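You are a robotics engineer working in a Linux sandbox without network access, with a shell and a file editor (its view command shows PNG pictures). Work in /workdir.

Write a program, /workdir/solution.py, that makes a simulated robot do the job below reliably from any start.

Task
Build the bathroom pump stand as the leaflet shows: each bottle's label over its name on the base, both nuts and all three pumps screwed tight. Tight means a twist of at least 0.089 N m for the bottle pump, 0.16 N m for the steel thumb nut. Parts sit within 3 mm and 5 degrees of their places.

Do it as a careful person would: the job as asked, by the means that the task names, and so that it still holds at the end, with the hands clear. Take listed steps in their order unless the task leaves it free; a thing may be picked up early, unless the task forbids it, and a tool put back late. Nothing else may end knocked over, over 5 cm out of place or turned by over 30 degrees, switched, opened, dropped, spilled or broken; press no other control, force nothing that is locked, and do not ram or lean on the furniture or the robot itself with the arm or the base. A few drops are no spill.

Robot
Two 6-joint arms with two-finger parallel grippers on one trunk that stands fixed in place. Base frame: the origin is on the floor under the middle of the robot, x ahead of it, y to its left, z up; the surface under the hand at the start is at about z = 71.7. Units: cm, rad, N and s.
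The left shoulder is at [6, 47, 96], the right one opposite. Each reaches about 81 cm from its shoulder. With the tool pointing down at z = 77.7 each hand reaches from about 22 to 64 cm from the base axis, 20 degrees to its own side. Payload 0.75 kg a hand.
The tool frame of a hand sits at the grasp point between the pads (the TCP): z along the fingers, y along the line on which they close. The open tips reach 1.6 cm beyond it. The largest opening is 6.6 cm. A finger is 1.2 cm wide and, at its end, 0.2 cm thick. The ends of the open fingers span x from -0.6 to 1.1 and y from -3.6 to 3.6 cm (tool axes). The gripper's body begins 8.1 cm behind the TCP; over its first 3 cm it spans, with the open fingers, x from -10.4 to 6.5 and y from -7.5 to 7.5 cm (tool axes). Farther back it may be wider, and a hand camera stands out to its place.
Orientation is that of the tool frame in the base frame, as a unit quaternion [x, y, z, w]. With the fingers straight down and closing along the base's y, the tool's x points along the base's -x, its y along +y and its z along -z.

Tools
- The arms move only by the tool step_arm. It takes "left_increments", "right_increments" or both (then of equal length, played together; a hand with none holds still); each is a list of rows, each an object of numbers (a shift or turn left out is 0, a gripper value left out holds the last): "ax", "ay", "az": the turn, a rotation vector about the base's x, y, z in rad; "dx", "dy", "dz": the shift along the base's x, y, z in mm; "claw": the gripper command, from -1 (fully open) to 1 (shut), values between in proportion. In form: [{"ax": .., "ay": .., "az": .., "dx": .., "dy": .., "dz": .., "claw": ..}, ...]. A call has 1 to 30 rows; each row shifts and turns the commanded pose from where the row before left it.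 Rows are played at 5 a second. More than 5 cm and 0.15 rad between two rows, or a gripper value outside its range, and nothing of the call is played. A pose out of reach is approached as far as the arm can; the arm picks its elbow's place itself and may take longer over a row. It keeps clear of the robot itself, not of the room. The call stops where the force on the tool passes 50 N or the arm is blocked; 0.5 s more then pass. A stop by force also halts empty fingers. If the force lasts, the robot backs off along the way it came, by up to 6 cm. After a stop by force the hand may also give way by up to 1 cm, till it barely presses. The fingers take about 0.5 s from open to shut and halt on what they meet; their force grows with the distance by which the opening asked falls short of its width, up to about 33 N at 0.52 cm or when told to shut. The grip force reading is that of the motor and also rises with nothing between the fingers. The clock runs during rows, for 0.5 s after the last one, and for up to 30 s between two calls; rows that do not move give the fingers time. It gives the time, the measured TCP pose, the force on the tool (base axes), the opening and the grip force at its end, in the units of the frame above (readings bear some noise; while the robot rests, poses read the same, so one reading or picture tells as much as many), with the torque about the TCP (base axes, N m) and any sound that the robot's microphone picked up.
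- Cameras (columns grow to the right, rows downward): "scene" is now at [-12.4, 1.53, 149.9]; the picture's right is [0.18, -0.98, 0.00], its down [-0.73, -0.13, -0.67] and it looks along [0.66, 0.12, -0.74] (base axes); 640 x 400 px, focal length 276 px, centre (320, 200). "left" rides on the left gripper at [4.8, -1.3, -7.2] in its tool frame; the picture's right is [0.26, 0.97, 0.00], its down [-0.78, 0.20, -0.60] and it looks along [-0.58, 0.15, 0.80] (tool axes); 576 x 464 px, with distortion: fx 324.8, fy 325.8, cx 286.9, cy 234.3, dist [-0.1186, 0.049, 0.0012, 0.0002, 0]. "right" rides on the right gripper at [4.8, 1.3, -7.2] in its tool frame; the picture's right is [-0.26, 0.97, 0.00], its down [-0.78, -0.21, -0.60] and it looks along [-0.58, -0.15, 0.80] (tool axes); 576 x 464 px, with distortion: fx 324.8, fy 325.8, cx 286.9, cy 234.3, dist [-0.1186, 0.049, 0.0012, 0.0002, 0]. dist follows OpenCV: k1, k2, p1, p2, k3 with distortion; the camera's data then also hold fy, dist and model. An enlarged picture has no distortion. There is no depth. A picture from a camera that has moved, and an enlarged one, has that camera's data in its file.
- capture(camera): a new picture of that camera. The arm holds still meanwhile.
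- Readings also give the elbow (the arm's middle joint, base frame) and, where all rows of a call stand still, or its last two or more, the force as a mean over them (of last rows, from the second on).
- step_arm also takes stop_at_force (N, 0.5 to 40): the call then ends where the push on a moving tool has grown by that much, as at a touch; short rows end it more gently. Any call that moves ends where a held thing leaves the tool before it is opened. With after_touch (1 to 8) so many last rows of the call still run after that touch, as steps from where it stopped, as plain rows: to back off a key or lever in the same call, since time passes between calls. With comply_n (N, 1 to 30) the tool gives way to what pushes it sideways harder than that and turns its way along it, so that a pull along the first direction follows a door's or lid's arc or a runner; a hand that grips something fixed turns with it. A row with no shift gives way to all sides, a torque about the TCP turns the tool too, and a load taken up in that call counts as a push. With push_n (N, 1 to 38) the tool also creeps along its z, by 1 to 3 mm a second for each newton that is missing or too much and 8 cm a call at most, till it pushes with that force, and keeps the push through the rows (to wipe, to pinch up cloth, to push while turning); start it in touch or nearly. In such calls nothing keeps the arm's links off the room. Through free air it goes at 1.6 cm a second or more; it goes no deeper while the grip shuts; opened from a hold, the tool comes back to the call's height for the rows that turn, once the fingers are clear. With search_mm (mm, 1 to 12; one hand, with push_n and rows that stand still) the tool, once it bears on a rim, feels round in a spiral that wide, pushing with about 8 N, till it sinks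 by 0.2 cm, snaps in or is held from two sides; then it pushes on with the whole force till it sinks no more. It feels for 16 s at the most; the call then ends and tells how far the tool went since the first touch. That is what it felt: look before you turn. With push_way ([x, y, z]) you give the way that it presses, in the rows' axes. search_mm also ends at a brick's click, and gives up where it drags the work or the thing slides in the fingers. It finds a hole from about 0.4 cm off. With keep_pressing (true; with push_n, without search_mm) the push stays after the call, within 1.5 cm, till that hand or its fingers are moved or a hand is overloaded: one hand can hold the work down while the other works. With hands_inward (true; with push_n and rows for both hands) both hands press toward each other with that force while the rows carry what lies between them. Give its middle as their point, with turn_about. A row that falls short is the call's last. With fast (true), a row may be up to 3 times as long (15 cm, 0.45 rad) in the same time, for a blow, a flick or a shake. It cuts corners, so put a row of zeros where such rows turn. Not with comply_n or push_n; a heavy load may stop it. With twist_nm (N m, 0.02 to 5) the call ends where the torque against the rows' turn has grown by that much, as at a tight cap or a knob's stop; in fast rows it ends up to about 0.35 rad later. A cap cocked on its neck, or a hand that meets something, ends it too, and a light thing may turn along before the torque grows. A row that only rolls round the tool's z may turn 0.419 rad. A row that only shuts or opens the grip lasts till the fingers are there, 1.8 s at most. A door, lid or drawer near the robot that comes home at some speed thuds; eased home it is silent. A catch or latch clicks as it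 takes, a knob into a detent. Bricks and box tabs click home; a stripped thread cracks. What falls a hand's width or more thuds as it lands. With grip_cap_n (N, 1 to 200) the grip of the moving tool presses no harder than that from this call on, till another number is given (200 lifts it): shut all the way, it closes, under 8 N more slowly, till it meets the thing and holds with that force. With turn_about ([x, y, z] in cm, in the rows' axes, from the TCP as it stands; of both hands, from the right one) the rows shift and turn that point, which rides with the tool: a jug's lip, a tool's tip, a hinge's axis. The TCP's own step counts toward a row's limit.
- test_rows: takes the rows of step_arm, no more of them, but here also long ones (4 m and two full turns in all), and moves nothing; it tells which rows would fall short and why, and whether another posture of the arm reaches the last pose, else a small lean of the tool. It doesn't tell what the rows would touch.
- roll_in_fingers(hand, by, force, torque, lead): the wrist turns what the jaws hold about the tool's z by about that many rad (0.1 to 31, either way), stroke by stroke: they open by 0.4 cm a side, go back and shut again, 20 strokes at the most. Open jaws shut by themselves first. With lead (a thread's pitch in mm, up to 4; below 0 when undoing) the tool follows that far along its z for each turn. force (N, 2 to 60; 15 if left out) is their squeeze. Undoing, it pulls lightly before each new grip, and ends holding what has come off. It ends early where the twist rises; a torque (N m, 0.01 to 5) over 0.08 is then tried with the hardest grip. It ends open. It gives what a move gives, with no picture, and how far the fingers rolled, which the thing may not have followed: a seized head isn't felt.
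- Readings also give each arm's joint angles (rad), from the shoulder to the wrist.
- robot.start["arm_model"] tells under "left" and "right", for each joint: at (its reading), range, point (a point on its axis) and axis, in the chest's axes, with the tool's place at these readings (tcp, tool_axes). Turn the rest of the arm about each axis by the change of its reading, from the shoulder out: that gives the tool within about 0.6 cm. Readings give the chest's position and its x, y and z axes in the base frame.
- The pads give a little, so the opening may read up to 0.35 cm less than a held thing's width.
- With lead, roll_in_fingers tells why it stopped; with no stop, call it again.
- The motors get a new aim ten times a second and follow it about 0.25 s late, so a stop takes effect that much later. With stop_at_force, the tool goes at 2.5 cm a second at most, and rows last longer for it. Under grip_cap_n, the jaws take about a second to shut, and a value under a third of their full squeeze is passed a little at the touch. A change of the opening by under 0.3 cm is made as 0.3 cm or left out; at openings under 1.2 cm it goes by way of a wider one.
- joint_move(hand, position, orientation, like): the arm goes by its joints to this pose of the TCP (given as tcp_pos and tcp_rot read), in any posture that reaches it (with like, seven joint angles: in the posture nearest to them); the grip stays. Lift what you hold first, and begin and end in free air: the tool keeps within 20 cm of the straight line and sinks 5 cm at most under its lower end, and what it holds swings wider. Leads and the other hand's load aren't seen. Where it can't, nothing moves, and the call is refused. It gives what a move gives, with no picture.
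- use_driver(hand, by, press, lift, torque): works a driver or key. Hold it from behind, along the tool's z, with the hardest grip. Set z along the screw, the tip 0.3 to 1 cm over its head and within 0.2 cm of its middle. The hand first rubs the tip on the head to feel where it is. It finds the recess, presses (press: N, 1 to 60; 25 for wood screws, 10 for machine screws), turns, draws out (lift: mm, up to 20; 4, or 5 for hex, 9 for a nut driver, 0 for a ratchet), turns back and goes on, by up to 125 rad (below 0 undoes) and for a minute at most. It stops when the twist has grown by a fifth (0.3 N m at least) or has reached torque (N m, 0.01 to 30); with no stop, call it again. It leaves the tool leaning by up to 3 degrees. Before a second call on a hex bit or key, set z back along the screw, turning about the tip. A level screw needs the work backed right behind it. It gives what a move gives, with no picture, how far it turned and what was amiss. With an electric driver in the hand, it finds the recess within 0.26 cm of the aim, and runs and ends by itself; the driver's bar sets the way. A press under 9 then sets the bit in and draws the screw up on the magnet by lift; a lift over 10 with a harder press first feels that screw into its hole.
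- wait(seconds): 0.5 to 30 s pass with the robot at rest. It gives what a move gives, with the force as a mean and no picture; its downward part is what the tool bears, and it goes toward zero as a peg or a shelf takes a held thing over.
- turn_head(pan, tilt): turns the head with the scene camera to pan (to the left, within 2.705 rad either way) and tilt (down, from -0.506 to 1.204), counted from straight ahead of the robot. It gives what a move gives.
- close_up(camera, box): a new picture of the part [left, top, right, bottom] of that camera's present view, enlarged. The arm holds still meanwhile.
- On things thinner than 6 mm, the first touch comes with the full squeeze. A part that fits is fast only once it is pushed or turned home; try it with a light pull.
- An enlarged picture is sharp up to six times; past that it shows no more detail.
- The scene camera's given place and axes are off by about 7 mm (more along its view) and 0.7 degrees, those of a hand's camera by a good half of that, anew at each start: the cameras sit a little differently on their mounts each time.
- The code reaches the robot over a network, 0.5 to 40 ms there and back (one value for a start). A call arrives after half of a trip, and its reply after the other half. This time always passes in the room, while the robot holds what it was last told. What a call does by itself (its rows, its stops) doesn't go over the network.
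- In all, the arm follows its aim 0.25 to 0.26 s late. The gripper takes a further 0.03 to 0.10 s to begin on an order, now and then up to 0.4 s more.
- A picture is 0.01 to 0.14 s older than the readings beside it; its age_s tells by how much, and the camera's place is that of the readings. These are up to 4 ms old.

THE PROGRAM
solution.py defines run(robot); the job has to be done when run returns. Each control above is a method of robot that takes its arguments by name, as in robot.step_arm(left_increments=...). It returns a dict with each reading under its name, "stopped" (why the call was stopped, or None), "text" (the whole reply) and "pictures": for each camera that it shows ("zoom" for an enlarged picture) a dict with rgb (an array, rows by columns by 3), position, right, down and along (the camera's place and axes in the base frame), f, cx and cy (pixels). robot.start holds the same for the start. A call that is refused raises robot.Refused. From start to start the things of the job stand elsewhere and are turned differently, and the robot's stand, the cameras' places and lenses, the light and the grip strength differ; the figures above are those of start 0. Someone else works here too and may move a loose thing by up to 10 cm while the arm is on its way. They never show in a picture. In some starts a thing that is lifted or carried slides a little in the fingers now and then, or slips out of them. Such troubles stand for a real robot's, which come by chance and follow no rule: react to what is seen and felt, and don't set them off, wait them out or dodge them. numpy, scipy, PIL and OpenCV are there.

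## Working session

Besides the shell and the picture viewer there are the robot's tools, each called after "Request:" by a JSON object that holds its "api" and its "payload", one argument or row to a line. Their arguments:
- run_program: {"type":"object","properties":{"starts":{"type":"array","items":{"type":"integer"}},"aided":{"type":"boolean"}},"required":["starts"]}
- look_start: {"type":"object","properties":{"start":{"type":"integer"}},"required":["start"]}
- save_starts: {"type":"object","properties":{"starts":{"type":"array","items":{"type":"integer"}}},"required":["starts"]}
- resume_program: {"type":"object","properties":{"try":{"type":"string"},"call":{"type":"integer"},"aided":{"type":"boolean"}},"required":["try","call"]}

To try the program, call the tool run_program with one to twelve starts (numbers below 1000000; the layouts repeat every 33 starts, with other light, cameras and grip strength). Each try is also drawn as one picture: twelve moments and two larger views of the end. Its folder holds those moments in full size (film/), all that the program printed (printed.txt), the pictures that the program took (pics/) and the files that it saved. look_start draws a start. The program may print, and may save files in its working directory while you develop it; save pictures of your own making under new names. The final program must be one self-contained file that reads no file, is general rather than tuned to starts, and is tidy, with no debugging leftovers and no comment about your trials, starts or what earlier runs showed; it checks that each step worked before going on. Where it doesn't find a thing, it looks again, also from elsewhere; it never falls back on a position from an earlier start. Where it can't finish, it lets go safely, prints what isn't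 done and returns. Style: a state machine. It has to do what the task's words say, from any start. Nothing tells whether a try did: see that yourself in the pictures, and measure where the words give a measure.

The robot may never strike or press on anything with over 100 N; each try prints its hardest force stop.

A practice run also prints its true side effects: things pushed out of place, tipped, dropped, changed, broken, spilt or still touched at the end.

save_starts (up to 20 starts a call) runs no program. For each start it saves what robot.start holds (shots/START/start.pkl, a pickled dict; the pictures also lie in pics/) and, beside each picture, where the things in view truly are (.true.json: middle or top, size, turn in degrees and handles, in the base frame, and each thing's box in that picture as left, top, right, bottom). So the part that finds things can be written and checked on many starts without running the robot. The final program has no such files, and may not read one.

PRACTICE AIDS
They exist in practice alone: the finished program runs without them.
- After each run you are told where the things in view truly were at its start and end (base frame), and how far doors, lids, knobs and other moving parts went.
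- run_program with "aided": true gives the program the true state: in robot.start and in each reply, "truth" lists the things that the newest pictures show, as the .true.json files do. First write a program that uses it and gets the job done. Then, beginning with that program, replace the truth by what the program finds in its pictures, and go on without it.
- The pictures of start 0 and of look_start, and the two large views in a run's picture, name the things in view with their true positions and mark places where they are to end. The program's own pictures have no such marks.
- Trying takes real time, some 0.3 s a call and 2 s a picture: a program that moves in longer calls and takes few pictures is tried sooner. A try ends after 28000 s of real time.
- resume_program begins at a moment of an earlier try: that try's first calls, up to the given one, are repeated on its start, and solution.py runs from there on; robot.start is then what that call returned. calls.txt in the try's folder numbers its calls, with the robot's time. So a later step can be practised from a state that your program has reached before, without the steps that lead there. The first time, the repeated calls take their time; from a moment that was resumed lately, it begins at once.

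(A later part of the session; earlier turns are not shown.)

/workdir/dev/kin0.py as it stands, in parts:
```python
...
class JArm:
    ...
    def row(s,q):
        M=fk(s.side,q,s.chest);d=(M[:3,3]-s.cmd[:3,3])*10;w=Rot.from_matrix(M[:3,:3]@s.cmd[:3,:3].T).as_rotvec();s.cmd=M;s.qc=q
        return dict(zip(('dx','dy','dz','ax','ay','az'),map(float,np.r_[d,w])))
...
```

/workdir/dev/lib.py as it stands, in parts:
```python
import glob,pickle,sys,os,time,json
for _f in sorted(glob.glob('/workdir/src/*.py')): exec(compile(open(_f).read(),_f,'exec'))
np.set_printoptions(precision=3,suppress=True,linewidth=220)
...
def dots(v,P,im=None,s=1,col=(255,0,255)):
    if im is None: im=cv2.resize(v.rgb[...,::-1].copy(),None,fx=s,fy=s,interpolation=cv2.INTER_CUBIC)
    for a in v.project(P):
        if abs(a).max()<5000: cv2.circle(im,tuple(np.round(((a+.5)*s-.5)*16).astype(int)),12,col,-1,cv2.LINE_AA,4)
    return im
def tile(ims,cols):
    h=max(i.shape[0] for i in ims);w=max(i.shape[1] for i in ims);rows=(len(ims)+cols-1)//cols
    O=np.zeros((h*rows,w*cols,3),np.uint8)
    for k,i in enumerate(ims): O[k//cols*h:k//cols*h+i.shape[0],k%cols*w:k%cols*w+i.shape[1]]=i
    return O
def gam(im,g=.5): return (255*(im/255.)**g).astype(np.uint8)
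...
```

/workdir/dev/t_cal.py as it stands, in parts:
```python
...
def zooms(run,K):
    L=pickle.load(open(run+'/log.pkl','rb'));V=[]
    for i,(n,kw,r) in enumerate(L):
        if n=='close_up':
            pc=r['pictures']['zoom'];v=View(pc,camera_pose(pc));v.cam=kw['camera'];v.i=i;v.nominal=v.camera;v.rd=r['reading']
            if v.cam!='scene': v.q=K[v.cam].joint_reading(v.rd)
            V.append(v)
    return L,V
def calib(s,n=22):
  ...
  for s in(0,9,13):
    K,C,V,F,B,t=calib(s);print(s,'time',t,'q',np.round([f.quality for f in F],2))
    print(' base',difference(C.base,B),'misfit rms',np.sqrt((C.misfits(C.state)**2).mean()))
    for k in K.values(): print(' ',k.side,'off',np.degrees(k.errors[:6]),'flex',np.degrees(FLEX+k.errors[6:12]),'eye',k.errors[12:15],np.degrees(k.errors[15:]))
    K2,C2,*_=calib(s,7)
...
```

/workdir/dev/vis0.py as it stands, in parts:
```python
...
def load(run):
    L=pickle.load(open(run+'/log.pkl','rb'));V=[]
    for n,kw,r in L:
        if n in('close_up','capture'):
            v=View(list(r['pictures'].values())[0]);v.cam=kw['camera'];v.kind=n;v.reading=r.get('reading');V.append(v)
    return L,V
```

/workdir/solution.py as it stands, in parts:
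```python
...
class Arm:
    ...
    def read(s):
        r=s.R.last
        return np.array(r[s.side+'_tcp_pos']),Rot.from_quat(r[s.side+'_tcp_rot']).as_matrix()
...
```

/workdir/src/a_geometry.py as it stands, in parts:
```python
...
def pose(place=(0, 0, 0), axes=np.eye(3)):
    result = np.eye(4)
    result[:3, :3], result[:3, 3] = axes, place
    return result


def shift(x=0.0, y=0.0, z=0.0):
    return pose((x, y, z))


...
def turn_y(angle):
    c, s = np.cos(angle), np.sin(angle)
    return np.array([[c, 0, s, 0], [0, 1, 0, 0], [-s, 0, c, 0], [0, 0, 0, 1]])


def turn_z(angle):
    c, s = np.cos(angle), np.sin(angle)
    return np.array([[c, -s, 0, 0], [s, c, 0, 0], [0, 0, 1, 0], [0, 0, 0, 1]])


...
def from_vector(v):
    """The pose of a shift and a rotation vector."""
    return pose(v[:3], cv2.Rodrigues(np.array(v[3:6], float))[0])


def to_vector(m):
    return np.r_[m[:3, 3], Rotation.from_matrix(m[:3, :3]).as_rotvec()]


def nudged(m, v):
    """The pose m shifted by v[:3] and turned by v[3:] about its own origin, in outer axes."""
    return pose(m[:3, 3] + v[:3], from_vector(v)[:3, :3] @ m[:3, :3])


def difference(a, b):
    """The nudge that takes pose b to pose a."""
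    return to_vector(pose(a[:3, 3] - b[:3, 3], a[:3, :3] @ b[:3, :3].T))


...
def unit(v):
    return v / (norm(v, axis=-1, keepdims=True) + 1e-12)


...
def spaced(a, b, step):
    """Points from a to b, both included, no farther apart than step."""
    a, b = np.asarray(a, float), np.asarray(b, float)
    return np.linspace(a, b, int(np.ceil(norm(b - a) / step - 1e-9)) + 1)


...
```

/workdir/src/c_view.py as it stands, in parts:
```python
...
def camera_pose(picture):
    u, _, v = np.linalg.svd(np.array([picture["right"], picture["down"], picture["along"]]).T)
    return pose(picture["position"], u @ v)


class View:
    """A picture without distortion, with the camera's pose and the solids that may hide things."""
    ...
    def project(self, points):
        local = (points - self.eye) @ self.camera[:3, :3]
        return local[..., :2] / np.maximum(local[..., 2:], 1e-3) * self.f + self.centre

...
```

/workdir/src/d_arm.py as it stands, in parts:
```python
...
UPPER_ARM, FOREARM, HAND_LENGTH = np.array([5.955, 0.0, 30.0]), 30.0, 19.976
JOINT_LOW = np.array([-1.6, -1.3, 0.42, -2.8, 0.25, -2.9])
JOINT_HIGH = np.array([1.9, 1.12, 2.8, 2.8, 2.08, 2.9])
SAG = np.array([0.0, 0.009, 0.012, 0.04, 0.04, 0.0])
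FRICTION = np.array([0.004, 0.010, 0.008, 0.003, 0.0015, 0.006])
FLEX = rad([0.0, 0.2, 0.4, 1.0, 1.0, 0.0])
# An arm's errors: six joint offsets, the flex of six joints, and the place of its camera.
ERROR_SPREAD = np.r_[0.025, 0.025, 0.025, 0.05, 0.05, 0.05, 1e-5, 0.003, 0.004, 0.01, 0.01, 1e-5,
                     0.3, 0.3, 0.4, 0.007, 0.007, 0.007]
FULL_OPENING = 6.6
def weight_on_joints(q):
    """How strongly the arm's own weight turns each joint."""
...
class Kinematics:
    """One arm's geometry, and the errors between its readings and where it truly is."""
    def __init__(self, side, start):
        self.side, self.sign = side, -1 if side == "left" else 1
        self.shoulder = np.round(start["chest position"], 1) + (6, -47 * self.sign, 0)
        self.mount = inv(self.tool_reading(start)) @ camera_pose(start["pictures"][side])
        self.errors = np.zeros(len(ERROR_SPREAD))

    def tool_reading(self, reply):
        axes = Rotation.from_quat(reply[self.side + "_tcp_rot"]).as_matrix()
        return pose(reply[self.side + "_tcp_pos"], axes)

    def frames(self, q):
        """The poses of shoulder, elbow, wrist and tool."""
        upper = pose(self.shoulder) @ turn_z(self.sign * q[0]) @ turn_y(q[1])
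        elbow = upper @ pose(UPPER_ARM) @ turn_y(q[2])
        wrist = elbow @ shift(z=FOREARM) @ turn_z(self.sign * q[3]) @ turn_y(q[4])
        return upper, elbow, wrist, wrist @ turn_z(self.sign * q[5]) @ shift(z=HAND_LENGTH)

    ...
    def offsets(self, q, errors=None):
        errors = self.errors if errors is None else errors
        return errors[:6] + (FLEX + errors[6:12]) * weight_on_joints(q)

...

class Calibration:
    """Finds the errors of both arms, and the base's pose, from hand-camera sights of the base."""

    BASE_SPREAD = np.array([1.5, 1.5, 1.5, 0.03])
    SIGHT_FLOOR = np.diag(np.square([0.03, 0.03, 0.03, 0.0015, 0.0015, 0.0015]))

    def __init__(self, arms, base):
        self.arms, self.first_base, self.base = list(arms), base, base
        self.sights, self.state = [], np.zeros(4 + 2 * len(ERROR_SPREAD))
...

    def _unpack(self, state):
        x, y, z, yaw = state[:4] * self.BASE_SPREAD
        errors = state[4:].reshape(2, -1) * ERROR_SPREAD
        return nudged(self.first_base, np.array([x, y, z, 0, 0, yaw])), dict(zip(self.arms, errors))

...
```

```bash
cd /workdir && python3 - <<'E'
s=open('src/d_arm.py').read()
s=s.replace('''# An arm's errors: six joint offsets, the flex of six joints, and the place of its camera.
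ERROR_SPREAD = np.r_[0.025, 0.025, 0.025, 0.05, 0.05, 0.05, 1e-5, 0.003, 0.004, 0.01, 0.01, 1e-5,
                     0.3, 0.3, 0.4, 0.007, 0.007, 0.007]''','''# An arm's errors: its joints' offsets, its camera's place, its mounting, and how much it flexes.
ERROR_SPREAD = np.r_[0.02, 0.012, 0.012, 0.05, 0.05, 0.05, 0.3, 0.3, 0.6, 0.005, 0.005, 0.005,
                     0.4, 0.4, 0.3, 0.005, 0.005, 0.3]''')
s=s.replace("FLEX = rad([0.0, 0.2, 0.4, 1.0, 1.0, 0.0])","FLEX = rad([0.0, 0.08, 0.33, 1.0, 0.6, 0.0])")
s=s.replace("errors[:6] + (FLEX + errors[6:12]) * weight_on_joints(q)","errors[:6] + FLEX * (1 + errors[17]) * weight_on_joints(q)")
s=s.replace('''        self.errors = np.zeros(len(ERROR_SPREAD))
''','''        self.set_errors(np.zeros(len(ERROR_SPREAD)))

    def set_errors(self, errors):
        self.errors = errors
        self.root = pose(self.shoulder) @ from_vector(np.r_[errors[12:17], 0])
        self.camera_mount = self.mount @ from_vector(errors[6:12])
''')
a=s.index("    def frames(self, q):");b=s.index("class Calibration:")
s=s[:a]+'''    def frames(self, q, root=None):
        """The poses of shoulder, elbow, wrist and tool."""
        upper = (self.root if root is None else root) @ turn_z(self.sign * q[0]) @ turn_y(q[1])
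        elbow = upper @ pose(UPPER_ARM) @ turn_y(q[2])
        wrist = elbow @ shift(z=FOREARM) @ turn_z(self.sign * q[3]) @ turn_y(q[4])
        return upper, elbow, wrist, wrist @ turn_z(self.sign * q[5]) @ shift(z=HAND_LENGTH)

    def forward(self, q):
        return self.frames(q)[3]

    def nominal(self, reading):
        """The tool's pose as the robot itself reckons it."""
        return self.frames(reading, pose(self.shoulder))[3]

    def jacobian(self, q):
        """The tool's nudge for a turn of each joint."""
        upper, elbow, wrist, tool = self.frames(q)
        axes = np.array([self.sign * UP, upper[:3, 1], elbow[:3, 1], self.sign * elbow[:3, 2], wrist[:3, 1],
                         self.sign * wrist[:3, 2]])
        places = np.array([m[:3, 3] for m in (upper, upper, elbow, wrist, wrist, wrist)])
        return np.c_[np.cross(axes, tool[:3, 3] - places), axes].T

    def joint_reading(self, reply):
        """The joint angles that agree best with all readings of a reply."""
        q = np.delete(reply[self.side + "_joint angles"], 2)
        trust = np.array([0.05, 0.05, 0.05, 0.6, 0.6, 0.6])
        slope = trust[:, None] * self.jacobian(q)
        gap = trust * difference(self.tool_reading(reply), self.nominal(q))
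        return q + np.linalg.solve(slope.T @ slope + np.eye(6), slope.T @ gap)

    def inverse(self, tool):
        """The joint angles for a tool pose, elbow up and wrist bent forward; None if too far."""
        tool = inv(self.root) @ tool
        x, y, z = tool[:3, 3] - HAND_LENGTH * tool[:3, 2]
        length, bend = norm(UPPER_ARM), np.arctan2(UPPER_ARM[0], UPPER_ARM[2])
        cosine = (x * x + y * y + z * z - length ** 2 - FOREARM ** 2) / (2 * length * FOREARM)
        if abs(cosine) > 1:
            return None
        elbow, waist = np.arccos(cosine), np.arctan2(y, x)
        lean = np.arctan2(np.hypot(x, y), z) - np.arctan2(FOREARM * np.sin(elbow), length + FOREARM * cosine)
        w = (turn_z(waist) @ turn_y(lean + elbow)).T @ tool
        return np.array([self.sign * waist, lean - bend, elbow + bend, self.sign * np.arctan2(w[1, 2], w[0, 2]),
                         np.arccos(np.clip(w[2, 2], -1, 1)), self.sign * np.arctan2(w[2, 1], -w[2, 0])])

    def offsets(self, reading):
        return self.errors[:6] + FLEX * (1 + self.errors[17]) * weight_on_joints(reading)

    def true_joints(self, reading):
        return reading + self.offsets(reading)

    def reading_for(self, q):
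        return q - self.offsets(q - self.errors[:6])

    def camera(self, q):
        return self.forward(q) @ self.camera_mount

    def allows(self, q):
        reading = q - self.errors[:6]
        return (reading > JOINT_LOW).all() and (reading < JOINT_HIGH).all()

    def solve(self, tool):
        """The true joint angles for a tool pose within the joints' ranges, or None."""
        q = self.inverse(tool)
        return q if q is not None and self.allows(q) else None


class Bumped(Exception):
    """A move was cut short."""


class Arm(Kinematics):
    """Moves one arm along joint paths, making up for its sag and friction."""

    def __init__(self, rig, side):
        super().__init__(side, rig.reply)
        self.rig, self.claw = rig, -1.0
        self.forget_command()

    @property
    def reading(self):
        return self.joint_reading(self.rig.reply)

    @property
    def q(self):
        return self.true_joints(self.reading)

    @property
    def tool(self):
        return self.forward(self.q)

    @property
    def opening(self):
        return self.rig.reply[self.side + "_gripper_width"]

    def forget_command(self):
        """Takes the command from the readings, after the robot has set it by itself."""
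        self.goal, self.slack, self.bias = self.reading, np.zeros(6), np.zeros(6)
        self.aim = self.goal - SAG * weight_on_joints(self.goal)

    def take_stock(self):
        """With nothing touching the hand, learns how far the joints rest from their goal."""
        self.bias = self.bias + self.goal - self.reading
        self.goal = self.reading

    def rows(self, path, fast=False):
        rows, (longest, widest) = [], (14.0, 0.43) if fast else (4.7, 0.14)
        for q in path:
            goal = self.reading_for(q)
            step = goal - self.goal
            self.slack = np.where(np.abs(step) > 2e-4, np.sign(step) * FRICTION, self.slack)
            aim = goal - SAG * weight_on_joints(goal) + self.slack + self.bias
            change = difference(self.nominal(aim), self.nominal(self.aim))
            count = int(max(norm(change[:3]) / longest, norm(change[3:]) / widest)) + 1
            tools = [self.nominal(a) for a in np.linspace(self.aim, aim, count + 1)]
            for before, after in zip(tools, tools[1:]):
                numbers = difference(after, before) * (10, 10, 10, 1, 1, 1)
                rows.append(dict(zip(("dx", "dy", "dz", "ax", "ay", "az"), numbers.tolist())))
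            self.goal, self.aim = goal, aim
        return rows

    def play(self, rows, **options):
        for first in range(0, len(rows), 30):
            reply = self.rig.call("step_arm", **{self.side + "_increments": rows[first:first + 30]}, **options)
            if reply["stopped"] or "out of reach" in reply["text"]:
                self.forget_command()
                raise Bumped(reply["stopped"] or "out of reach")

    def follow(self, path, free=True, fast=False, rest=1):
        """Runs through a list of true joint angles; free tells that nothing touches the hand."""
        options = {"fast": True} if fast else {}
        self.play(self.rows(path, fast) + [{"dx": 0.0}] * rest, **options)
        if free:
            self.take_stock()

    def sweep(self, a, b, length=4.0, angle=0.13):
        """Joint angles from a (left out) to b, so close that the tool moves little between them."""
        tools = [self.forward(q) for q in np.linspace(a, b, 5)]
        changes = np.array([difference(m, n) for m, n in zip(tools, tools[1:])])
        count = int(4 * max(norm(changes[:, :3], axis=1).max() / length, norm(changes[:, 3:], axis=1).max() / angle))
        return list(np.linspace(a, b, count + 2)[1:])

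    def line(self, a, b, length=1.0):
        """Joint angles that take the tool straight from pose a (left out) to b; None if it can't."""
        change = difference(b, a)
        count = int(max(norm(change[:3]) / length, norm(change[3:]) / 0.1)) + 1
        path = [self.solve(nudged(a, change * k / count)) for k in range(1, count + 1)]
        if any(q is None for q in path) or np.abs(np.diff([self.inverse(a)] + path, axis=0)).max() > 0.6:
            return None
        return path

    def set_opening(self, width, **options):
        self.claw = float(np.clip(1 - 2 * width / FULL_OPENING, -1, 1))
        self.play([{"claw": self.claw}], **options)


class Rig:
    """The robot, its last readings and its two arms."""

    def __init__(self, robot):
        self.robot, self.reply = robot, robot.start
        self.arms = [Arm(self, "left"), Arm(self, "right")]

    def call(self, name, **arguments):
        reply = getattr(self.robot, name)(**arguments)
        if "left_tcp_pos" in reply:
            self.reply = reply
        return reply


'''+s[b:]
a=s.index("    def _unpack(self, state):")
s=s[:a]+'''    def _adopt(self, state):
        x, y, z, yaw = state[:4] * self.BASE_SPREAD
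        self.state, self.base = state, nudged(self.first_base, np.array([x, y, z, 0, 0, yaw]))
        for arm, errors in zip(self.arms, state[4:].reshape(2, -1)):
            arm.set_errors(errors * ERROR_SPREAD)

    def misfits(self):
        return np.array([weight @ to_vector(inv(arm.camera(arm.true_joints(reading)) @ seen) @ self.base)
                         for arm, reading, seen, weight in self.sights])

    def update(self):
        def residuals(state):
            self._adopt(state)
            misfits = self.misfits()
            return np.r_[(misfits / (1 + (misfits ** 2).sum(1, keepdims=True) / 16) ** 0.4).ravel(), state]

        self._adopt(least_squares(residuals, self.state, method="lm", xtol=1e-4, ftol=1e-4).x)
'''
open('src/d_arm.py','w').write(s)
s=open('dev/t_cal.py').read()
s=s.replace("C.misfits(C.state)","C.misfits()").replace("'flex',np.degrees(FLEX+k.errors[6:12]),'eye',k.errors[12:15],np.degrees(k.errors[15:])","'eye',k.errors[6:9],np.degrees(k.errors[9:12]),'root',k.errors[12:15],np.degrees(k.errors[15:17]),k.errors[17].round(2)")
s=s.replace(",'q',np.round([f.quality for f in F],2)","")
open('dev/t_cal.py','w').write(s)
E
OMP_NUM_THREADS=1 python3 dev/t_cal.py
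cat > dev/rec.py <<'E'


import pickle as _pk, time as _time, base64 as _b64, zlib as _zl
np.set_printoptions(precision=3,suppress=True,linewidth=200)
class Rec:
    def __init__(s,robot):
        s.r=robot; s.log=[('start',{},robot.start)]; s.last=robot.start; s.Refused=robot.Refused; s.start=robot.start
    def __getattr__(s,name):
        if name.startswith('_'): raise AttributeError(name)
        def f(**kw):
            r=getattr(s.r,name)(**kw)
            s.log.append((name,kw,r))
            if 'left_tcp_pos' in r: s.last=r
            else: r['reading']={k:v for k,v in s.last.items() if k not in('pictures','text')}
            return r
        return f
    def save(s):
        _pk.dump(s.log,open('log.pkl','wb'))
def unblob(b): return _pk.loads(_zl.decompress(_b64.b64decode(b)))
E
cat > tools/build.py <<'E'
# usage: build.py [extra files...] [name=pickle ...] [-upto X]
import sys,glob,base64,zlib
src=sorted(glob.glob('/workdir/src/*.py'));args=sys.argv[1:]
if '-upto' in args:
    i=args.index('-upto');src=[f for f in src if f.split('/')[-1][0]<=args[i+1]];del args[i:i+2]
out=''.join(open(f).read() for f in src)
for a in args:
    if '=' in a:
        n,f=a.split('=');out+=f'\n{n}={base64.b64encode(zlib.compress(open(f,"rb").read()))!r}\n'
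    else: out+=open(a).read()
open('/workdir/solution.py','w').write(out);compile(out,'solution.py','exec');print(len(out.splitlines()),'lines')
E
```

```text
0 time 2.3886640071868896
 base [-0.803 -0.158 -0.087  0.     0.     0.001] misfit rms 1.343576633601801
  left off [-0.808  0.156  0.086  3.008  1.869  1.15 ] eye [-0.363 -0.001  0.001] [-0.206 -0.124 -0.072] root [0.136 0.136 0.064] [-0.162 -0.247] -0.26
  right off [ 0.584 -0.146 -0.049 -1.869  1.956 -0.855] eye [ 0.018 -0.167 -0.912] [-0.205  0.086  0.051] root [-0.079 -0.125 -0.061] [0.107 0.16 ] -0.26
  7 views vs 22 left [0.085 0.048 0.081 0.002 0.001 0.001]
  7 views vs 22 right [0.015 0.025 0.047 0.    0.    0.   ]
9 time 1.7702441215515137
 base [-0.742  0.414  0.02   0.     0.    -0.004] misfit rms 2.6606884705952543
  left off [ 1.043  0.024  0.041 -4.513  2.114  0.242] eye [-0.173 -0.285 -1.172] [-0.179  0.309  0.246] root [-0.037 -0.278  0.094] [ 0.07  -0.055] -0.02
  right off [ 0.093  0.011 -0.215  0.274  1.689  0.471] eye [ 0.135 -0.059 -0.33 ] [-0.213  0.196  0.138] root [ 0.09   0.249 -0.095] [0.294 0.049] -0.3
  7 views vs 22 left [0.019 0.021 0.019 0.001 0.001 0.   ]
  7 views vs 22 right [0.004 0.008 0.086 0.    0.    0.   ]
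13 time 1.9684507846832275
 base [ 0.128 -0.043  0.024  0.     0.    -0.001] misfit rms 0.6459608206612434
  left off [ 0.107  0.453 -0.578  0.442 -0.526 -2.483] eye [ 0.22  -0.016 -0.232] [-0.098  0.303  0.235] root [-0.06   0.131 -0.02 ] [-0.055 -0.289] -0.31
  right off [-0.595  0.261 -0.427  1.617  0.148  0.023] eye [ 0.01   0.401 -0.112] [-0.46  -0.162 -0.122] root [ 0.051 -0.128  0.02 ] [ 0.172 -0.244] -0.08
  7 views vs 22 left [0.005 0.029 0.029 0.001 0.001 0.001]
  7 views vs 22 right [0.02  0.025 0.086 0.    0.    0.   ]
```

```bash
cd /workdir && cat > /tmp/t.py <<'E'
__name__='x';exec(open('/workdir/dev/t_cal.py').read())
ims=[]
for s in(0,9,13):
    K,C,V,F,B,t=calib(s);L=pickle.load(open(f'runs/006_start{s}/log.pkl','rb'))
    for side in K:
        pc=L[0][2]['pictures'][side];Km=np.array([[pc['f'],0,pc['cx']-.5],[0,pc['fy'],pc['cy']-.5],[0,0,1]]);K2=Km.copy();K2[1,1]=pc['f']
        pc=dict(pc,rgb=gam(cv2.undistort(pc['rgb'],Km,pc['dist'],None,K2),.6))
        P=np.array([[x,y,1.6] for x in(-.6,0,.6) for y in(-3.3,3.3)])
        im=dots(View(pc,K[side].camera_mount),P,s=1.5);im=dots(View(pc,K[side].mount),P,im,s=1.5,col=(0,255,255))
        ims.append(im[150:400,100:760])
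cv2.imwrite('v/a.png',tile(ims,2))
E
OMP_NUM_THREADS=1 python3 /tmp/t.py
```

```text
(no output)
```

View /workdir/v/a.png

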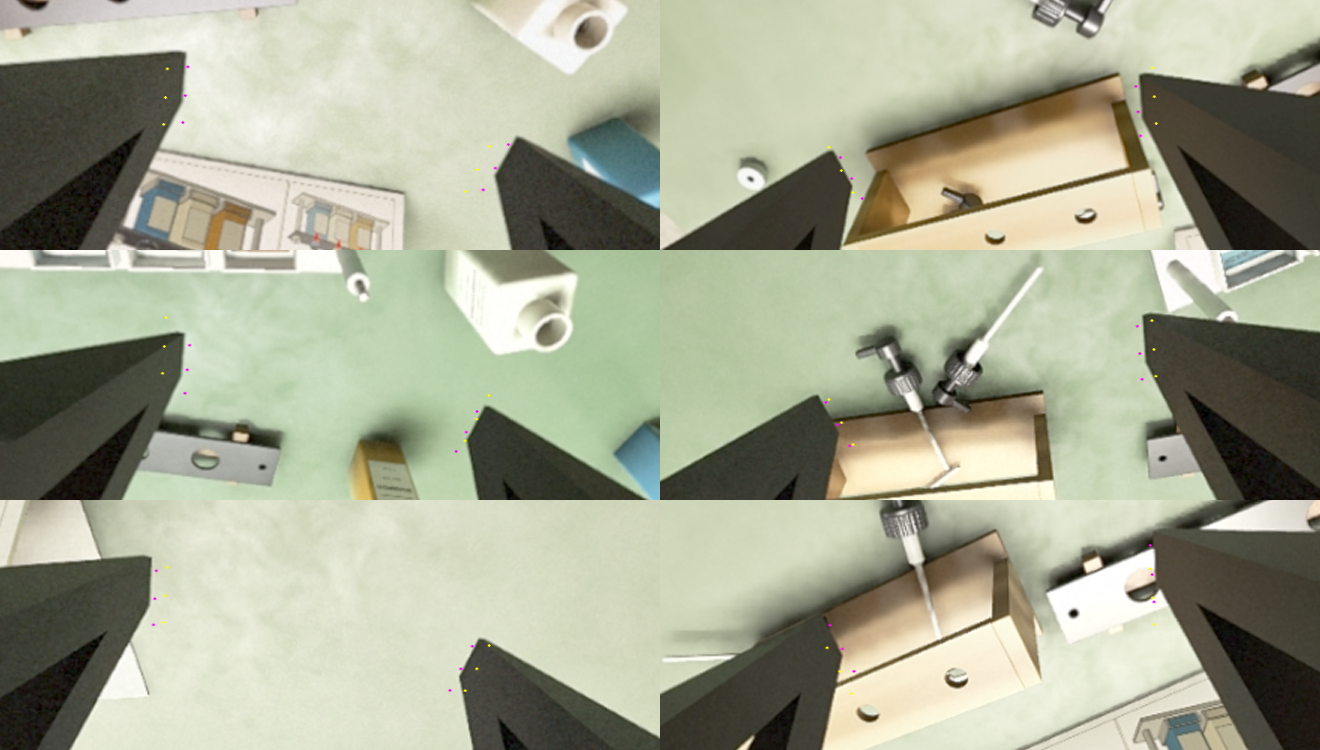

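```bash
cd /workdir && cat > dev/x0.py <<'E'
DOWN=turn_y(PI)
def ori(yaw,tilt=0,az=0):
    "tool down, yawed, then leaning by tilt so that the fingers point toward azimuth az (deg)"
    return turn_z(rad(az))@turn_y(-rad(tilt))@turn_z(rad(yaw-az))@DOWN
def goto(A,M,**kw):
    q=A.solve(M)
    if q is None: print('no ik',A.side,M[:3,3]);return False
    A.follow(A.sweep(A.q,q),**kw);return True
def lookpose(A,target,R,dist,px=(0,-.33)):
    C=R@A.camera_mount;d=C[:3,:3]@unit(np.array([px[0],px[1],1]))
    return pose(np.array(target)-d*dist-C[:3,3])@R
def zoom(rig,side,box=(127,0,449,260),**tag):
    r=rig.call('close_up',camera=side,box=[float(b) for b in box]);r.update(tag);return r
def scene_zoom(rig,cam,P,half,**tag):
    pc=rig.robot.start['pictures']['scene'];v=View(pc,cam);u=v.project(np.array(P,float));h=half*pc['f']/norm(P-v.eye)
    return zoom(rig,'scene',(u[0]-1.6*h,u[1]-h,u[0]+1.6*h,u[1]+h),**tag)
PARK=np.array([-.6,-.6,2.05,0,1.7,0])
def setup(robot):
    R=Rec(robot);rig=Rig(R);cal,B,sc=unblob(CAL)
    for A in rig.arms: A.mount=cal[A.side][1];A.set_errors(cal[A.side][0])
    return R,rig,B,camera_pose(robot.start['pictures']['scene'])@sc
E
cat > dev/x1.py <<'E'
def run(robot):
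    R,rig,B,SC=setup(robot);Lf,Rt=rig.arms;rng=np.random.default_rng(0);z=B[2,3]
    try:
        Rt.follow(Rt.sweep(Rt.q,PARK))
        goto(Lf,shift(30,18,100)@ori(0))
        for tilt in(35,45,55):
            M=lookpose(Rt,(30,18,104),ori(90+180,tilt,90),30,(0,-.3))
            if goto(Rt,M): break
        for yaw in(0,45,90,135,180,-90,-45):
            if goto(Lf,shift(30,18,100)@ori(yaw)):
                zoom(rig,'right',(0,0,576,464),what='hand');zoom(rig,'right',(160,60,416,266),what='hand');scene_zoom(rig,SC,np.array([30,18,107]),15,what='hand')
        Rt.follow(Rt.sweep(Rt.q,PARK))
        for yaw in(0,90,180,-90):
            if goto(Lf,shift(38,14,100)@ori(yaw-40,50,-40)):
                scene_zoom(rig,SC,Lf.tool[:3,3]-5*Lf.tool[:3,2],12,what='hand')
        scene_zoom(rig,SC,np.array([20,35,105]),35,what='arm')
        # settling
        for mode in('all','wrist'):
          for k in range(6):
            M=shift(rng.uniform(28,42),rng.uniform(8,22),93)@ori(rng.uniform(-120,120));out=[]
            if not goto(Lf,shift(z=5)@M): continue
            Lf.follow(Lf.line(Lf.tool,M))
            for it in range(5):
                e=difference(M,Lf.tool);out.append(e)
                q=Lf.q
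                if mode=='all' or it==0:
                    dq=Lf.solve(M)-q;dq[np.abs(dq)<[.0007,.0007,.001,.0015,.0015,.003]]=0
                else:
                    dq=np.zeros(6);dq[3:5]=np.linalg.solve(Lf.jacobian(q)[:2,3:5],e[:2]);dq[np.abs(dq)<.001]=0
                Lf.follow([q+dq])
            print(mode,' | '.join('%.1f %.1f %.1f r%.1f'%(*(e[:3]*10),57*norm(e[3:])) for e in out))
        def views(A,P,n,dist,what,box=(127,0,449,260),low=20,tilts=(0,45)):
            k=0
            for trial in range(3000):
                M=lookpose(A,P,ori(rng.uniform(-180,180),rng.uniform(*tilts),rng.uniform(-180,180)),dist);q=A.solve(M)
                if q is None or M[2,3]<z+low or M[0,3]>55 and M[1,3]>-18 or M[0,3]<20 or abs(q[3])>1.5: continue
                if min(A.forward(a)[2,3] for a in np.linspace(A.q,q,10))<z+low-1: continue
                A.follow(A.sweep(A.q,q));zoom(rig,A.side,box,what=what);k+=1
                if k==n: break
        views(Lf,(28.3,34.5,80),7,26,'bottle',low=19)
        views(Lf,(46,11.6,73.5),6,38,'plate',low=20)
        views(Lf,(69,18,82),4,55,'leaflet',low=31)
        Lf.follow(Lf.sweep(Lf.q,PARK))
        views(Rt,(50,-18,77),7,40,'holder',low=19)
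        views(Rt,(35,-13.7,73),6,28,'pump',(177,20,399,200),low=18)
        goto(Rt,shift(35,-38,92)@ori(0))
        views(Rt,(34,-36,72.4),1,22,'nut',low=14)
        views(Rt,(30.1,-32.4,72.4),5,22,'nut',(237,85,337,165),low=12,tilts=(0,50))
        views(Rt,(15,-25,82),4,35,'platform',(0,0,576,464),low=24)
    finally:
        R.save()
E
python3 tools/build.py dev/rec.py dev/x0.py dev/x1.py CAL=dev/cal0.pkl
```

```text
707 lines
```

Request:
{"api": "run_program", "payload": {
  "starts": [0],
  "aided": true
}}

```text
start 0: the program crashed; ended at 37 s after 30 calls; force stops 0; side effects: none; picture: runs/009_start0/film.png
truly, at the start (base frame, cm): pump stand base middle [29.8, 7.2, 78.6], turned -84.0 degrees; square shampoo bottle middle [28.3, 34.5, 78.4], turned -80.0 degrees; square conditioner bottle middle [38.4, 39.9, 78.4], turned 166.0 degrees; square body wash bottle middle [48.0, 53.6, 78.4], turned 44.0 degrees; collar plate middle [45.9, 11.8, 73.5], turned -69.0 degrees; bottle pump middle [57.9, -25.5, 74.0], turned -126.0 degrees; bottle pump middle [56.2, -11.7, 73.1], turned -173.0 degrees; bottle pump middle [35.0, -13.7, 73.1], turned 141.0 degrees; steel thumb nut middle [47.4, -40.6, 72.4], turned 93.0 degrees; steel thumb nut middle [30.1, -32.4, 72.4], turned -94.0 degrees; wooden pump holder middle [50.1, -17.8, 77.1], turned -82.0 degrees; wooden plate rest middle [45.9, 11.8, 72.5], turned -69.0 degrees; pump stand leaflet middle [68.9, 18.4, 84.9], turned -85.0 degrees
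truly, at the end (base frame, cm): pump stand base middle [29.8, 7.2, 78.6], turned -84.0 degrees; square shampoo bottle middle [28.3, 34.5, 78.4], turned -80.0 degrees; square conditioner bottle middle [38.4, 39.9, 78.4], turned 166.0 degrees; square body wash bottle middle [48.0, 53.6, 78.4], turned 44.0 degrees; collar plate middle [45.9, 11.8, 73.5], turned -69.0 degrees; bottle pump middle [57.9, -25.5, 74.0], turned -126.0 degrees; bottle pump middle [56.2, -11.7, 73.1], turned -173.0 degrees; bottle pump middle [35.0, -13.7, 73.1], turned 141.0 degrees; steel thumb nut middle [47.4, -40.6, 72.4], turned 93.0 degrees; steel thumb nut middle [30.1, -32.4, 72.4], turned -94.0 degrees; wooden plate rest middle [45.9, 11.8, 72.5], turned -69.0 degrees; pump stand leaflet middle [68.9, 18.4, 84.9], turned -85.0 degrees
no ik right [ 31.151  10.182 123.35 ]
no ik right [ 31.151   6.94  121.698]
no ik left [ 30.  18. 100.]
no ik left [ 38.  14. 100.]
no ik left [ 38.  14. 100.]
no ik left [ 38.  14. 100.]
no ik left [ 38.  14. 100.]
Traceback (most recent call last):
  File "solution.py", line 670, in run
    scene_zoom(rig,SC,np.array([20,35,105]),35,what='arm')
    ~~~~~~~~~~^^^^^^^^^^^^^^^^^^^^^^^^^^^^^^^^^^^^^^^^^^^^
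  File "solution.py", line 649, in scene_zoom
    return zoom(rig,'scene',(u[0]-1.6*h,u[1]-h,u[0]+1.6*h,u[1]+h),**tag)
  File "solution.py", line 646, in zoom
    r=rig.call('close_up',camera=side,box=[float(b) for b in box]);r.update(tag);return r
  File "solution.py", line 575, in call
    reply = getattr(self.robot, name)(**arguments)
  File "solution.py", line 625, in f
    r=getattr(s.r,name)(**kw)
Refused: -38.15509749892371 is not a number from 0 to 640
```

```bash
cd /workdir && python3 - <<'E'
s=open('dev/x0.py').read()
s=s.replace("(u[0]-1.6*h,u[1]-h,u[0]+1.6*h,u[1]+h)","np.clip((u[0]-1.6*h,u[1]-h,u[0]+1.6*h,u[1]+h),0,[640,400]*2)")
open('dev/x0.py','w').write(s)
s=open('dev/x1.py').read()
s=s.replace("shift(38,14,100)@ori(yaw-40,50,-40)","shift(50,2,104)@ori(yaw-40,50,-45)").replace("for yaw in(0,90,180,-90)","for yaw in(0,90,160,-90)")
open('dev/x1.py','w').write(s)
E
python3 tools/build.py dev/rec.py dev/x0.py dev/x1.py CAL=dev/cal0.pkl
```

```text
707 lines
```

Request:
{"api": "run_program", "payload": {
  "starts": [0],
  "aided": true
}}

```text
start 0: the program ran to its end; ended at 315 s after 197 calls; force stops 0; side effects: none; picture: runs/010_start0/film.png
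truly, at the start (base frame, cm): pump stand base middle [29.8, 7.2, 78.6], turned -84.0 degrees; square shampoo bottle middle [28.3, 34.5, 78.4], turned -80.0 degrees; square conditioner bottle middle [38.4, 39.9, 78.4], turned 166.0 degrees; square body wash bottle middle [48.0, 53.6, 78.4], turned 44.0 degrees; collar plate middle [45.9, 11.8, 73.5], turned -69.0 degrees; bottle pump middle [57.9, -25.5, 74.0], turned -126.0 degrees; bottle pump middle [56.2, -11.7, 73.1], turned -173.0 degrees; bottle pump middle [35.0, -13.7, 73.1], turned 141.0 degrees; steel thumb nut middle [47.4, -40.6, 72.4], turned 93.0 degrees; steel thumb nut middle [30.1, -32.4, 72.4], turned -94.0 degrees; wooden pump holder middle [50.1, -17.8, 77.1], turned -82.0 degrees; wooden plate rest middle [45.9, 11.8, 72.5], turned -69.0 degrees; pump stand leaflet middle [68.9, 18.4, 84.9], turned -85.0 degrees
truly, at the end (base frame, cm): pump stand base middle [29.8, 7.2, 78.6], turned -84.0 degrees; square shampoo bottle middle [28.3, 34.5, 78.4], turned -80.0 degrees; square conditioner bottle middle [38.4, 39.9, 78.4], turned 166.0 degrees; square body wash bottle middle [48.0, 53.6, 78.4], turned 44.0 degrees; collar plate middle [45.9, 11.8, 73.5], turned -69.0 degrees; bottle pump middle [57.9, -25.5, 74.0], turned -126.0 degrees; bottle pump middle [56.2, -11.7, 73.1], turned -173.0 degrees; bottle pump middle [35.0, -13.7, 73.1], turned 141.0 degrees; steel thumb nut middle [30.1, -32.4, 72.4], turned -94.0 degrees; wooden pump holder middle [50.1, -17.8, 77.1], turned -82.0 degrees; wooden plate rest middle [45.9, 11.8, 72.5], turned -69.0 degrees
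no ik right [ 31.151  10.182 123.35 ]
no ik right [ 31.151   6.94  121.698]
no ik left [ 30.  18. 100.]
all -0.6 1.0 -2.4 r0.6 | 1.0 -0.6 1.7 r0.3 | -0.1 0.2 -0.2 r0.3 | -0.1 0.2 0.8 r0.3 | 0.7 -0.5 -0.7 r0.3
all -0.3 -1.8 0.8 r0.4 | 1.3 0.1 1.4 r0.5 | 0.2 1.1 -0.9 r0.3 | 0.4 -0.5 1.0 r0.7 | 0.9 1.0 -0.8 r0.6
all -0.9 0.9 -0.1 r0.5 | 0.5 -0.2 1.7 r0.3 | -0.8 0.3 -1.8 r0.6 | 1.6 0.2 -0.3 r0.4 | -0.8 0.1 0.4 r0.2
all -2.0 0.4 -0.9 r0.3 | 0.1 -0.8 2.0 r0.4 | -0.9 0.0 -0.7 r0.5 | 0.2 -0.0 -0.5 r0.2 | 0.2 -1.6 -0.0 r0.4
all -1.2 0.0 -1.0 r0.4 | 0.7 -0.9 3.2 r0.4 | 0.9 1.1 -1.6 r0.2 | -0.8 0.3 0.2 r0.3 | 0.9 -0.3 0.5 r0.3
all -0.6 -2.0 0.2 r0.7 | 0.8 -0.5 1.0 r0.5 | -0.9 0.0 -0.1 r0.3 | -0.7 0.0 -0.6 r0.5 | 1.2 -0.6 -1.0 r0.4
wrist 0.6 1.8 -0.6 r0.4 | 0.5 -1.1 0.8 r0.5 | -0.4 0.3 1.2 r0.3 | -0.2 0.4 1.2 r0.3 | 0.4 -1.0 2.4 r0.4
wrist -0.9 -0.8 0.9 r0.3 | 0.0 -0.6 0.1 r0.1 | 0.3 1.1 0.2 r0.5 | 0.7 -0.8 0.2 r0.1 | 0.3 -1.1 0.2 r0.3
wrist -2.3 -0.6 -0.8 r0.5 | -0.7 -1.7 1.1 r0.6 | -0.5 0.9 0.8 r0.8 | -0.2 0.5 0.8 r0.8 | 0.9 -1.0 0.5 r0.9
wrist -0.6 0.4 -1.4 r0.5 | 0.1 -1.3 1.4 r0.3 | 0.8 -0.4 1.3 r0.7 | -0.1 0.3 1.2 r0.7 | -0.4 0.6 0.6 r0.8
wrist 0.3 0.7 -2.1 r0.5 | 2.1 1.0 0.0 r0.4 | -1.0 0.7 -0.4 r1.0 | -0.4 -0.1 -0.5 r1.0 | -0.5 0.1 -0.5 r1.0
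wrist -2.4 -0.3 -1.9 r0.6 | -2.0 -0.7 -1.2 r0.7 | 1.2 0.2 0.3 r1.0 | 0.1 -0.4 0.6 r0.9 | 0.0 -0.4 0.6 r1.0
```

```bash
cd /workdir && cat > /tmp/t.py <<'E'
exec(open('/workdir/dev/lib.py').read())
import matplotlib
E
python3 /tmp/t.py; cat > /tmp/t.py <<'E'
exec(open('/workdir/dev/lib.py').read())
L=pickle.load(open('runs/010_start0/log.pkl','rb'));K=Kinematics('left',L[0][2]);prev=L[0][2];D=[]
for n,kw,r in L[1:]:
    if n!='step_arm': continue
    if 'left_increments' in kw:
        rows=kw['left_increments'];d=np.array([[row.get(k,0) for k in('dx','dy','dz','ax','ay','az')] for row in rows]).sum(0)/[10,10,10,1,1,1]
        q0=K.joint_reading(prev);q1=K.joint_reading(r)
        if len(rows)==2 and norm(d[:3])<3: D.append(np.r_[np.linalg.solve(K.jacobian(q0),d),q1-q0]*1000)
        else: D.append(np.full(12,np.nan))
    prev=r
D=np.array(D);i=np.flatnonzero(np.isfinite(D[:,0]))
for k in list(i[:20])+list(i[30:45]): print(k,' | '.join('%6.1f>%5.1f'%(D[k,j],D[k,6+j]) for j in range(6)))
E
OMP_NUM_THREADS=1 python3 /tmp/t.py
```

```text
1    3.2>  1.6 |   -4.6> -5.4 |    0.9>  2.8 |   -3.1> -3.4 |   -1.3> -4.2 |    5.9> 14.1
15   -0.0>  0.4 |    5.7>  7.5 |   -0.1>  2.0 |    0.0> -0.0 |    9.0>  7.2 |   15.3>  3.8
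16   -8.8> -0.4 |  -23.5> -0.5 |  -16.9> -5.5 |   -0.1> -0.8 |   -0.2>  1.5 |   -0.0>  4.8
17    0.3>  0.0 |   -0.6> -1.6 |   18.2>  6.0 |   -0.7> -0.1 |   -6.0> -8.5 |  -16.6> -8.4
18   -0.3>  0.3 |   -0.9> -0.1 |  -18.4> -5.1 |    0.6>  0.1 |    8.7> 12.2 |   14.7>  1.4
19    0.0>  0.0 |    0.8>  0.6 |   17.0>  1.6 |    0.0> -0.2 |   -9.5> -8.9 |    0.1>  2.3
22    0.1>  0.5 |    1.2>  4.4 |  -20.7> -3.5 |   12.7> 12.4 |    0.2>  2.3 |  -15.6>-10.2
23   -0.4>  3.0 |  -23.9> -4.6 |   -0.6> -2.4 |  -11.0> -7.0 |    0.2> -2.8 |   18.2> 11.9
24  -10.9> -0.3 |   22.7>  4.9 |   16.5>  0.5 |   -0.3> -4.1 |    4.7>  5.4 |  -17.1> -8.9
25   -2.8> -0.9 |  -23.6> -5.6 |    0.4>  1.0 |   11.4>  9.2 |   -6.4> -5.2 |   15.1> 12.8
26   -1.8> -2.4 |   23.0>  0.8 |   -0.4>  2.0 |  -10.0> -7.1 |    5.0>  0.8 |  -21.0>-12.7
29    1.2>  1.6 |  -23.5> -0.5 |    5.6>  7.0 |   -8.8> -2.6 |   -0.3> -1.6 |  -18.9>-10.4
30   -0.3> -0.3 |   -3.8> -8.3 |  -17.3> -0.1 |    0.9> -2.3 |    0.3> -5.2 |   14.4>  2.9
31    0.0> -0.2 |   26.6>  3.8 |   -2.8> -0.2 |    8.4>  8.9 |    9.3>  8.9 |   -0.2>  2.1
32    0.1>  0.4 |    1.8>  3.6 |   -1.9> -3.0 |  -12.5>-10.4 |   -5.5> -4.0 |    0.3>  0.1
33   -0.1> -0.3 |  -22.0> -0.5 |   17.8>  2.0 |   10.1>  6.6 |   -0.3> -0.2 |   -0.4> -0.2
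36    9.8>  0.4 |  -26.4> -2.5 |   13.4> 14.0 |    0.4>  1.0 |   -8.8> -7.8 |   19.2>  9.4
37    1.6>  0.2 |   -4.7> -6.3 |  -16.3>  0.4 |    0.1> -0.2 |    0.2> -6.3 |   -0.0>  2.0
38    1.7>  0.8 |   23.6>  0.4 |   -2.7>  0.2 |   -0.6>  1.3 |    8.6>  4.1 |  -15.5> -8.4
39   -0.1>  0.3 |    2.3>  1.3 |   -1.8> -0.3 |   -7.5> -6.9 |    1.5>  5.1 |   16.4>  5.0
54   -0.2> -0.7 |   25.2>  8.5 |  -19.4> -2.1 |   -8.0> -3.8 |   -1.7> -3.7 |   19.1>  7.8
57   -4.1> -6.9 |   -0.0>  2.7 |    2.1>  1.3 |    0.1>  5.8 |    5.1>  8.6 |   -0.1> -2.7
58   -0.0>  0.5 |   -0.1>  0.4 |   -0.0>  0.5 |    1.5> -0.4 |   -8.5> -8.9 |    0.1>  1.7
59   -0.0> -0.2 |    0.0> -0.1 |    0.0>  0.0 |    0.1>  1.7 |    5.5>  0.0 |   -0.1> -1.7
60   -0.0> -0.6 |    0.0> -0.3 |    0.0>  4.9 |    0.0> -0.7 |    2.4> -0.1 |   -0.0>  1.4
61   -0.0> -0.2 |   -0.0>  0.2 |   -0.0>  0.0 |    1.7>  0.2 |   -8.0> -0.1 |    0.1> -1.5
64    2.7>  2.8 |  -23.3> -3.5 |    0.6>  2.2 |    0.2> -0.7 |   -0.1> -1.1 |   -0.1>  1.6
65   -0.1>  0.6 |   -0.0> -1.5 |   -0.0>  2.2 |    7.9>  5.7 |   -2.2> -8.6 |   -0.3>  0.1
66    0.1>  0.2 |    0.1> -1.5 |    0.0>  2.2 |  -11.3> -5.3 |    6.0>  5.0 |    0.4>  0.1
67    0.0>  0.5 |   -0.1> -0.0 |   -0.1>  0.1 |    0.1> -3.8 |   -8.1> -0.1 |   -0.1>  3.5
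68   -0.1> -0.5 |   -0.1> -0.4 |   -0.1> -0.3 |    8.6>  6.7 |   -5.0> -6.7 |   -0.3> -0.3
71   11.6> -0.4 |    2.5>  5.9 |  -17.1> -2.8 |    8.3>  2.9 |   10.1> 12.4 |   -0.0>  4.5
72   -0.0>  0.2 |   -0.1>  0.1 |   -0.1> -1.1 |    8.9>  9.3 |   -6.5> -7.0 |   -0.3>  0.5
73    0.0>  0.0 |    0.0> -0.2 |    0.0>  0.4 |   -7.3> -0.3 |    7.8>  1.6 |    0.3>  0.0
74   -0.0>  1.7 |    0.0>  1.5 |    0.0> -3.4 |   -0.0> -5.1 |    2.7> 13.9 |    0.0>  1.8Traceback (most recent call last):
  File "/tmp/t.py", line 2, in <module>
    import matplotlib
ModuleNotFoundError: No module named 'matplotlib'
```

```bash
cd /workdir && cat > dev/x2.py <<'E'
def raw(A,aims,rest=0):
    rows=[]
    for a in aims:
        n=difference(A.nominal(a),A.nominal(A.aim))*(10,10,10,1,1,1);A.aim=a
        rows.append(dict(zip(("dx","dy","dz","ax","ay","az"),n.tolist())))
    A.play(rows+[{'dx':0.}]*rest)
def run(robot):
    R=Rec(robot);rig=Rig(R);Lf,Rt=rig.arms;rng=np.random.default_rng(0);out={}
    try:
        goto(Rt,shift(30,-40,104)@ori(0))
        goto(Lf,shift(34,12,104)@ori(30));goto(Lf,shift(34,12,98)@ori(30))
        S=[];step=np.array([1,2,1.7,1,.7,1.3])*1e-3
        for d in [0]*4+[1]*22+[0]*3+[-1]*26+[0]*3:
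            raw(Lf,[Lf.aim+d*step]);S.append(np.r_[Lf.aim,Lf.reading])
        out['stair']=np.array(S)
        for name,amp,per,n in(('d1',2,4,16),('d2',3,4,28),('d3',2,6,28),('d4',3,2,16)):
            S=[];c=Lf.aim.copy()
            for k in range(8):
                c=c+rng.normal(0,.003,6)
                t=np.arange(1,n+1);w=np.cos(2*PI*t/per)*(amp+(.3-amp)*t/n)
                raw(Lf,[c+FRICTION*x for x in w]+[c]);S.append(np.r_[Lf.aim,Lf.reading])
            out[name]=np.array(S)
        _pk.dump(out,open('out.pkl','wb'))
    finally:
        R.save()
E
python3 tools/build.py dev/rec.py dev/x0.py dev/x2.py CAL=dev/cal0.pkl
cat > /tmp/t.py <<'E'
__name__='x';exec(open('/workdir/dev/t_cal.py').read())
def views0(run='runs/010_start0'):
    L=pickle.load(open(run+'/log.pkl','rb'));st=L[0][2];cal,B,sc=pickle.load(open('dev/cal0.pkl','rb'));K={a:Kinematics(a,st) for a in cal}
    for a in K: K[a].mount=cal[a][1];K[a].set_errors(cal[a][0])
    L,V=zooms(run,K)
    for v in V:
        v.what=L[v.i][2].get('what');v.camera=v.camera@sc if v.cam=='scene' else K[v.cam].camera(K[v.cam].true_joints(v.q))
        v.qs={a:K[a].true_joints(K[a].joint_reading(v.rd)) for a in K}
    return K,B,V,L
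E
cp /tmp/t.py dev/v0.py; cat >> /tmp/t.py <<'E'
K,B,V,L=views0();W=[v for v in V if v.what=='hand']
ims=[]
for v in W:
    M=K['left'].forward(v.qs['left']);im=gam(v.rgb[...,::-1],.55).copy()
    P=np.vstack([spaced((0,0,-20),(0,0,2),1),spaced((-3,0,0),(3,0,0),1),spaced((0,-3,0),(0,3,0),1)])
    ims.append(dots(v,put(M,P),im))
cv2.imwrite('v/a.png',tile([ims[i] for i in(0,1,3,4,6,7,9,10,12,13,15,16)],4))
print(len(W))
E
OMP_NUM_THREADS=1 python3 /tmp/t.py
```

```text
681 lines
22
```

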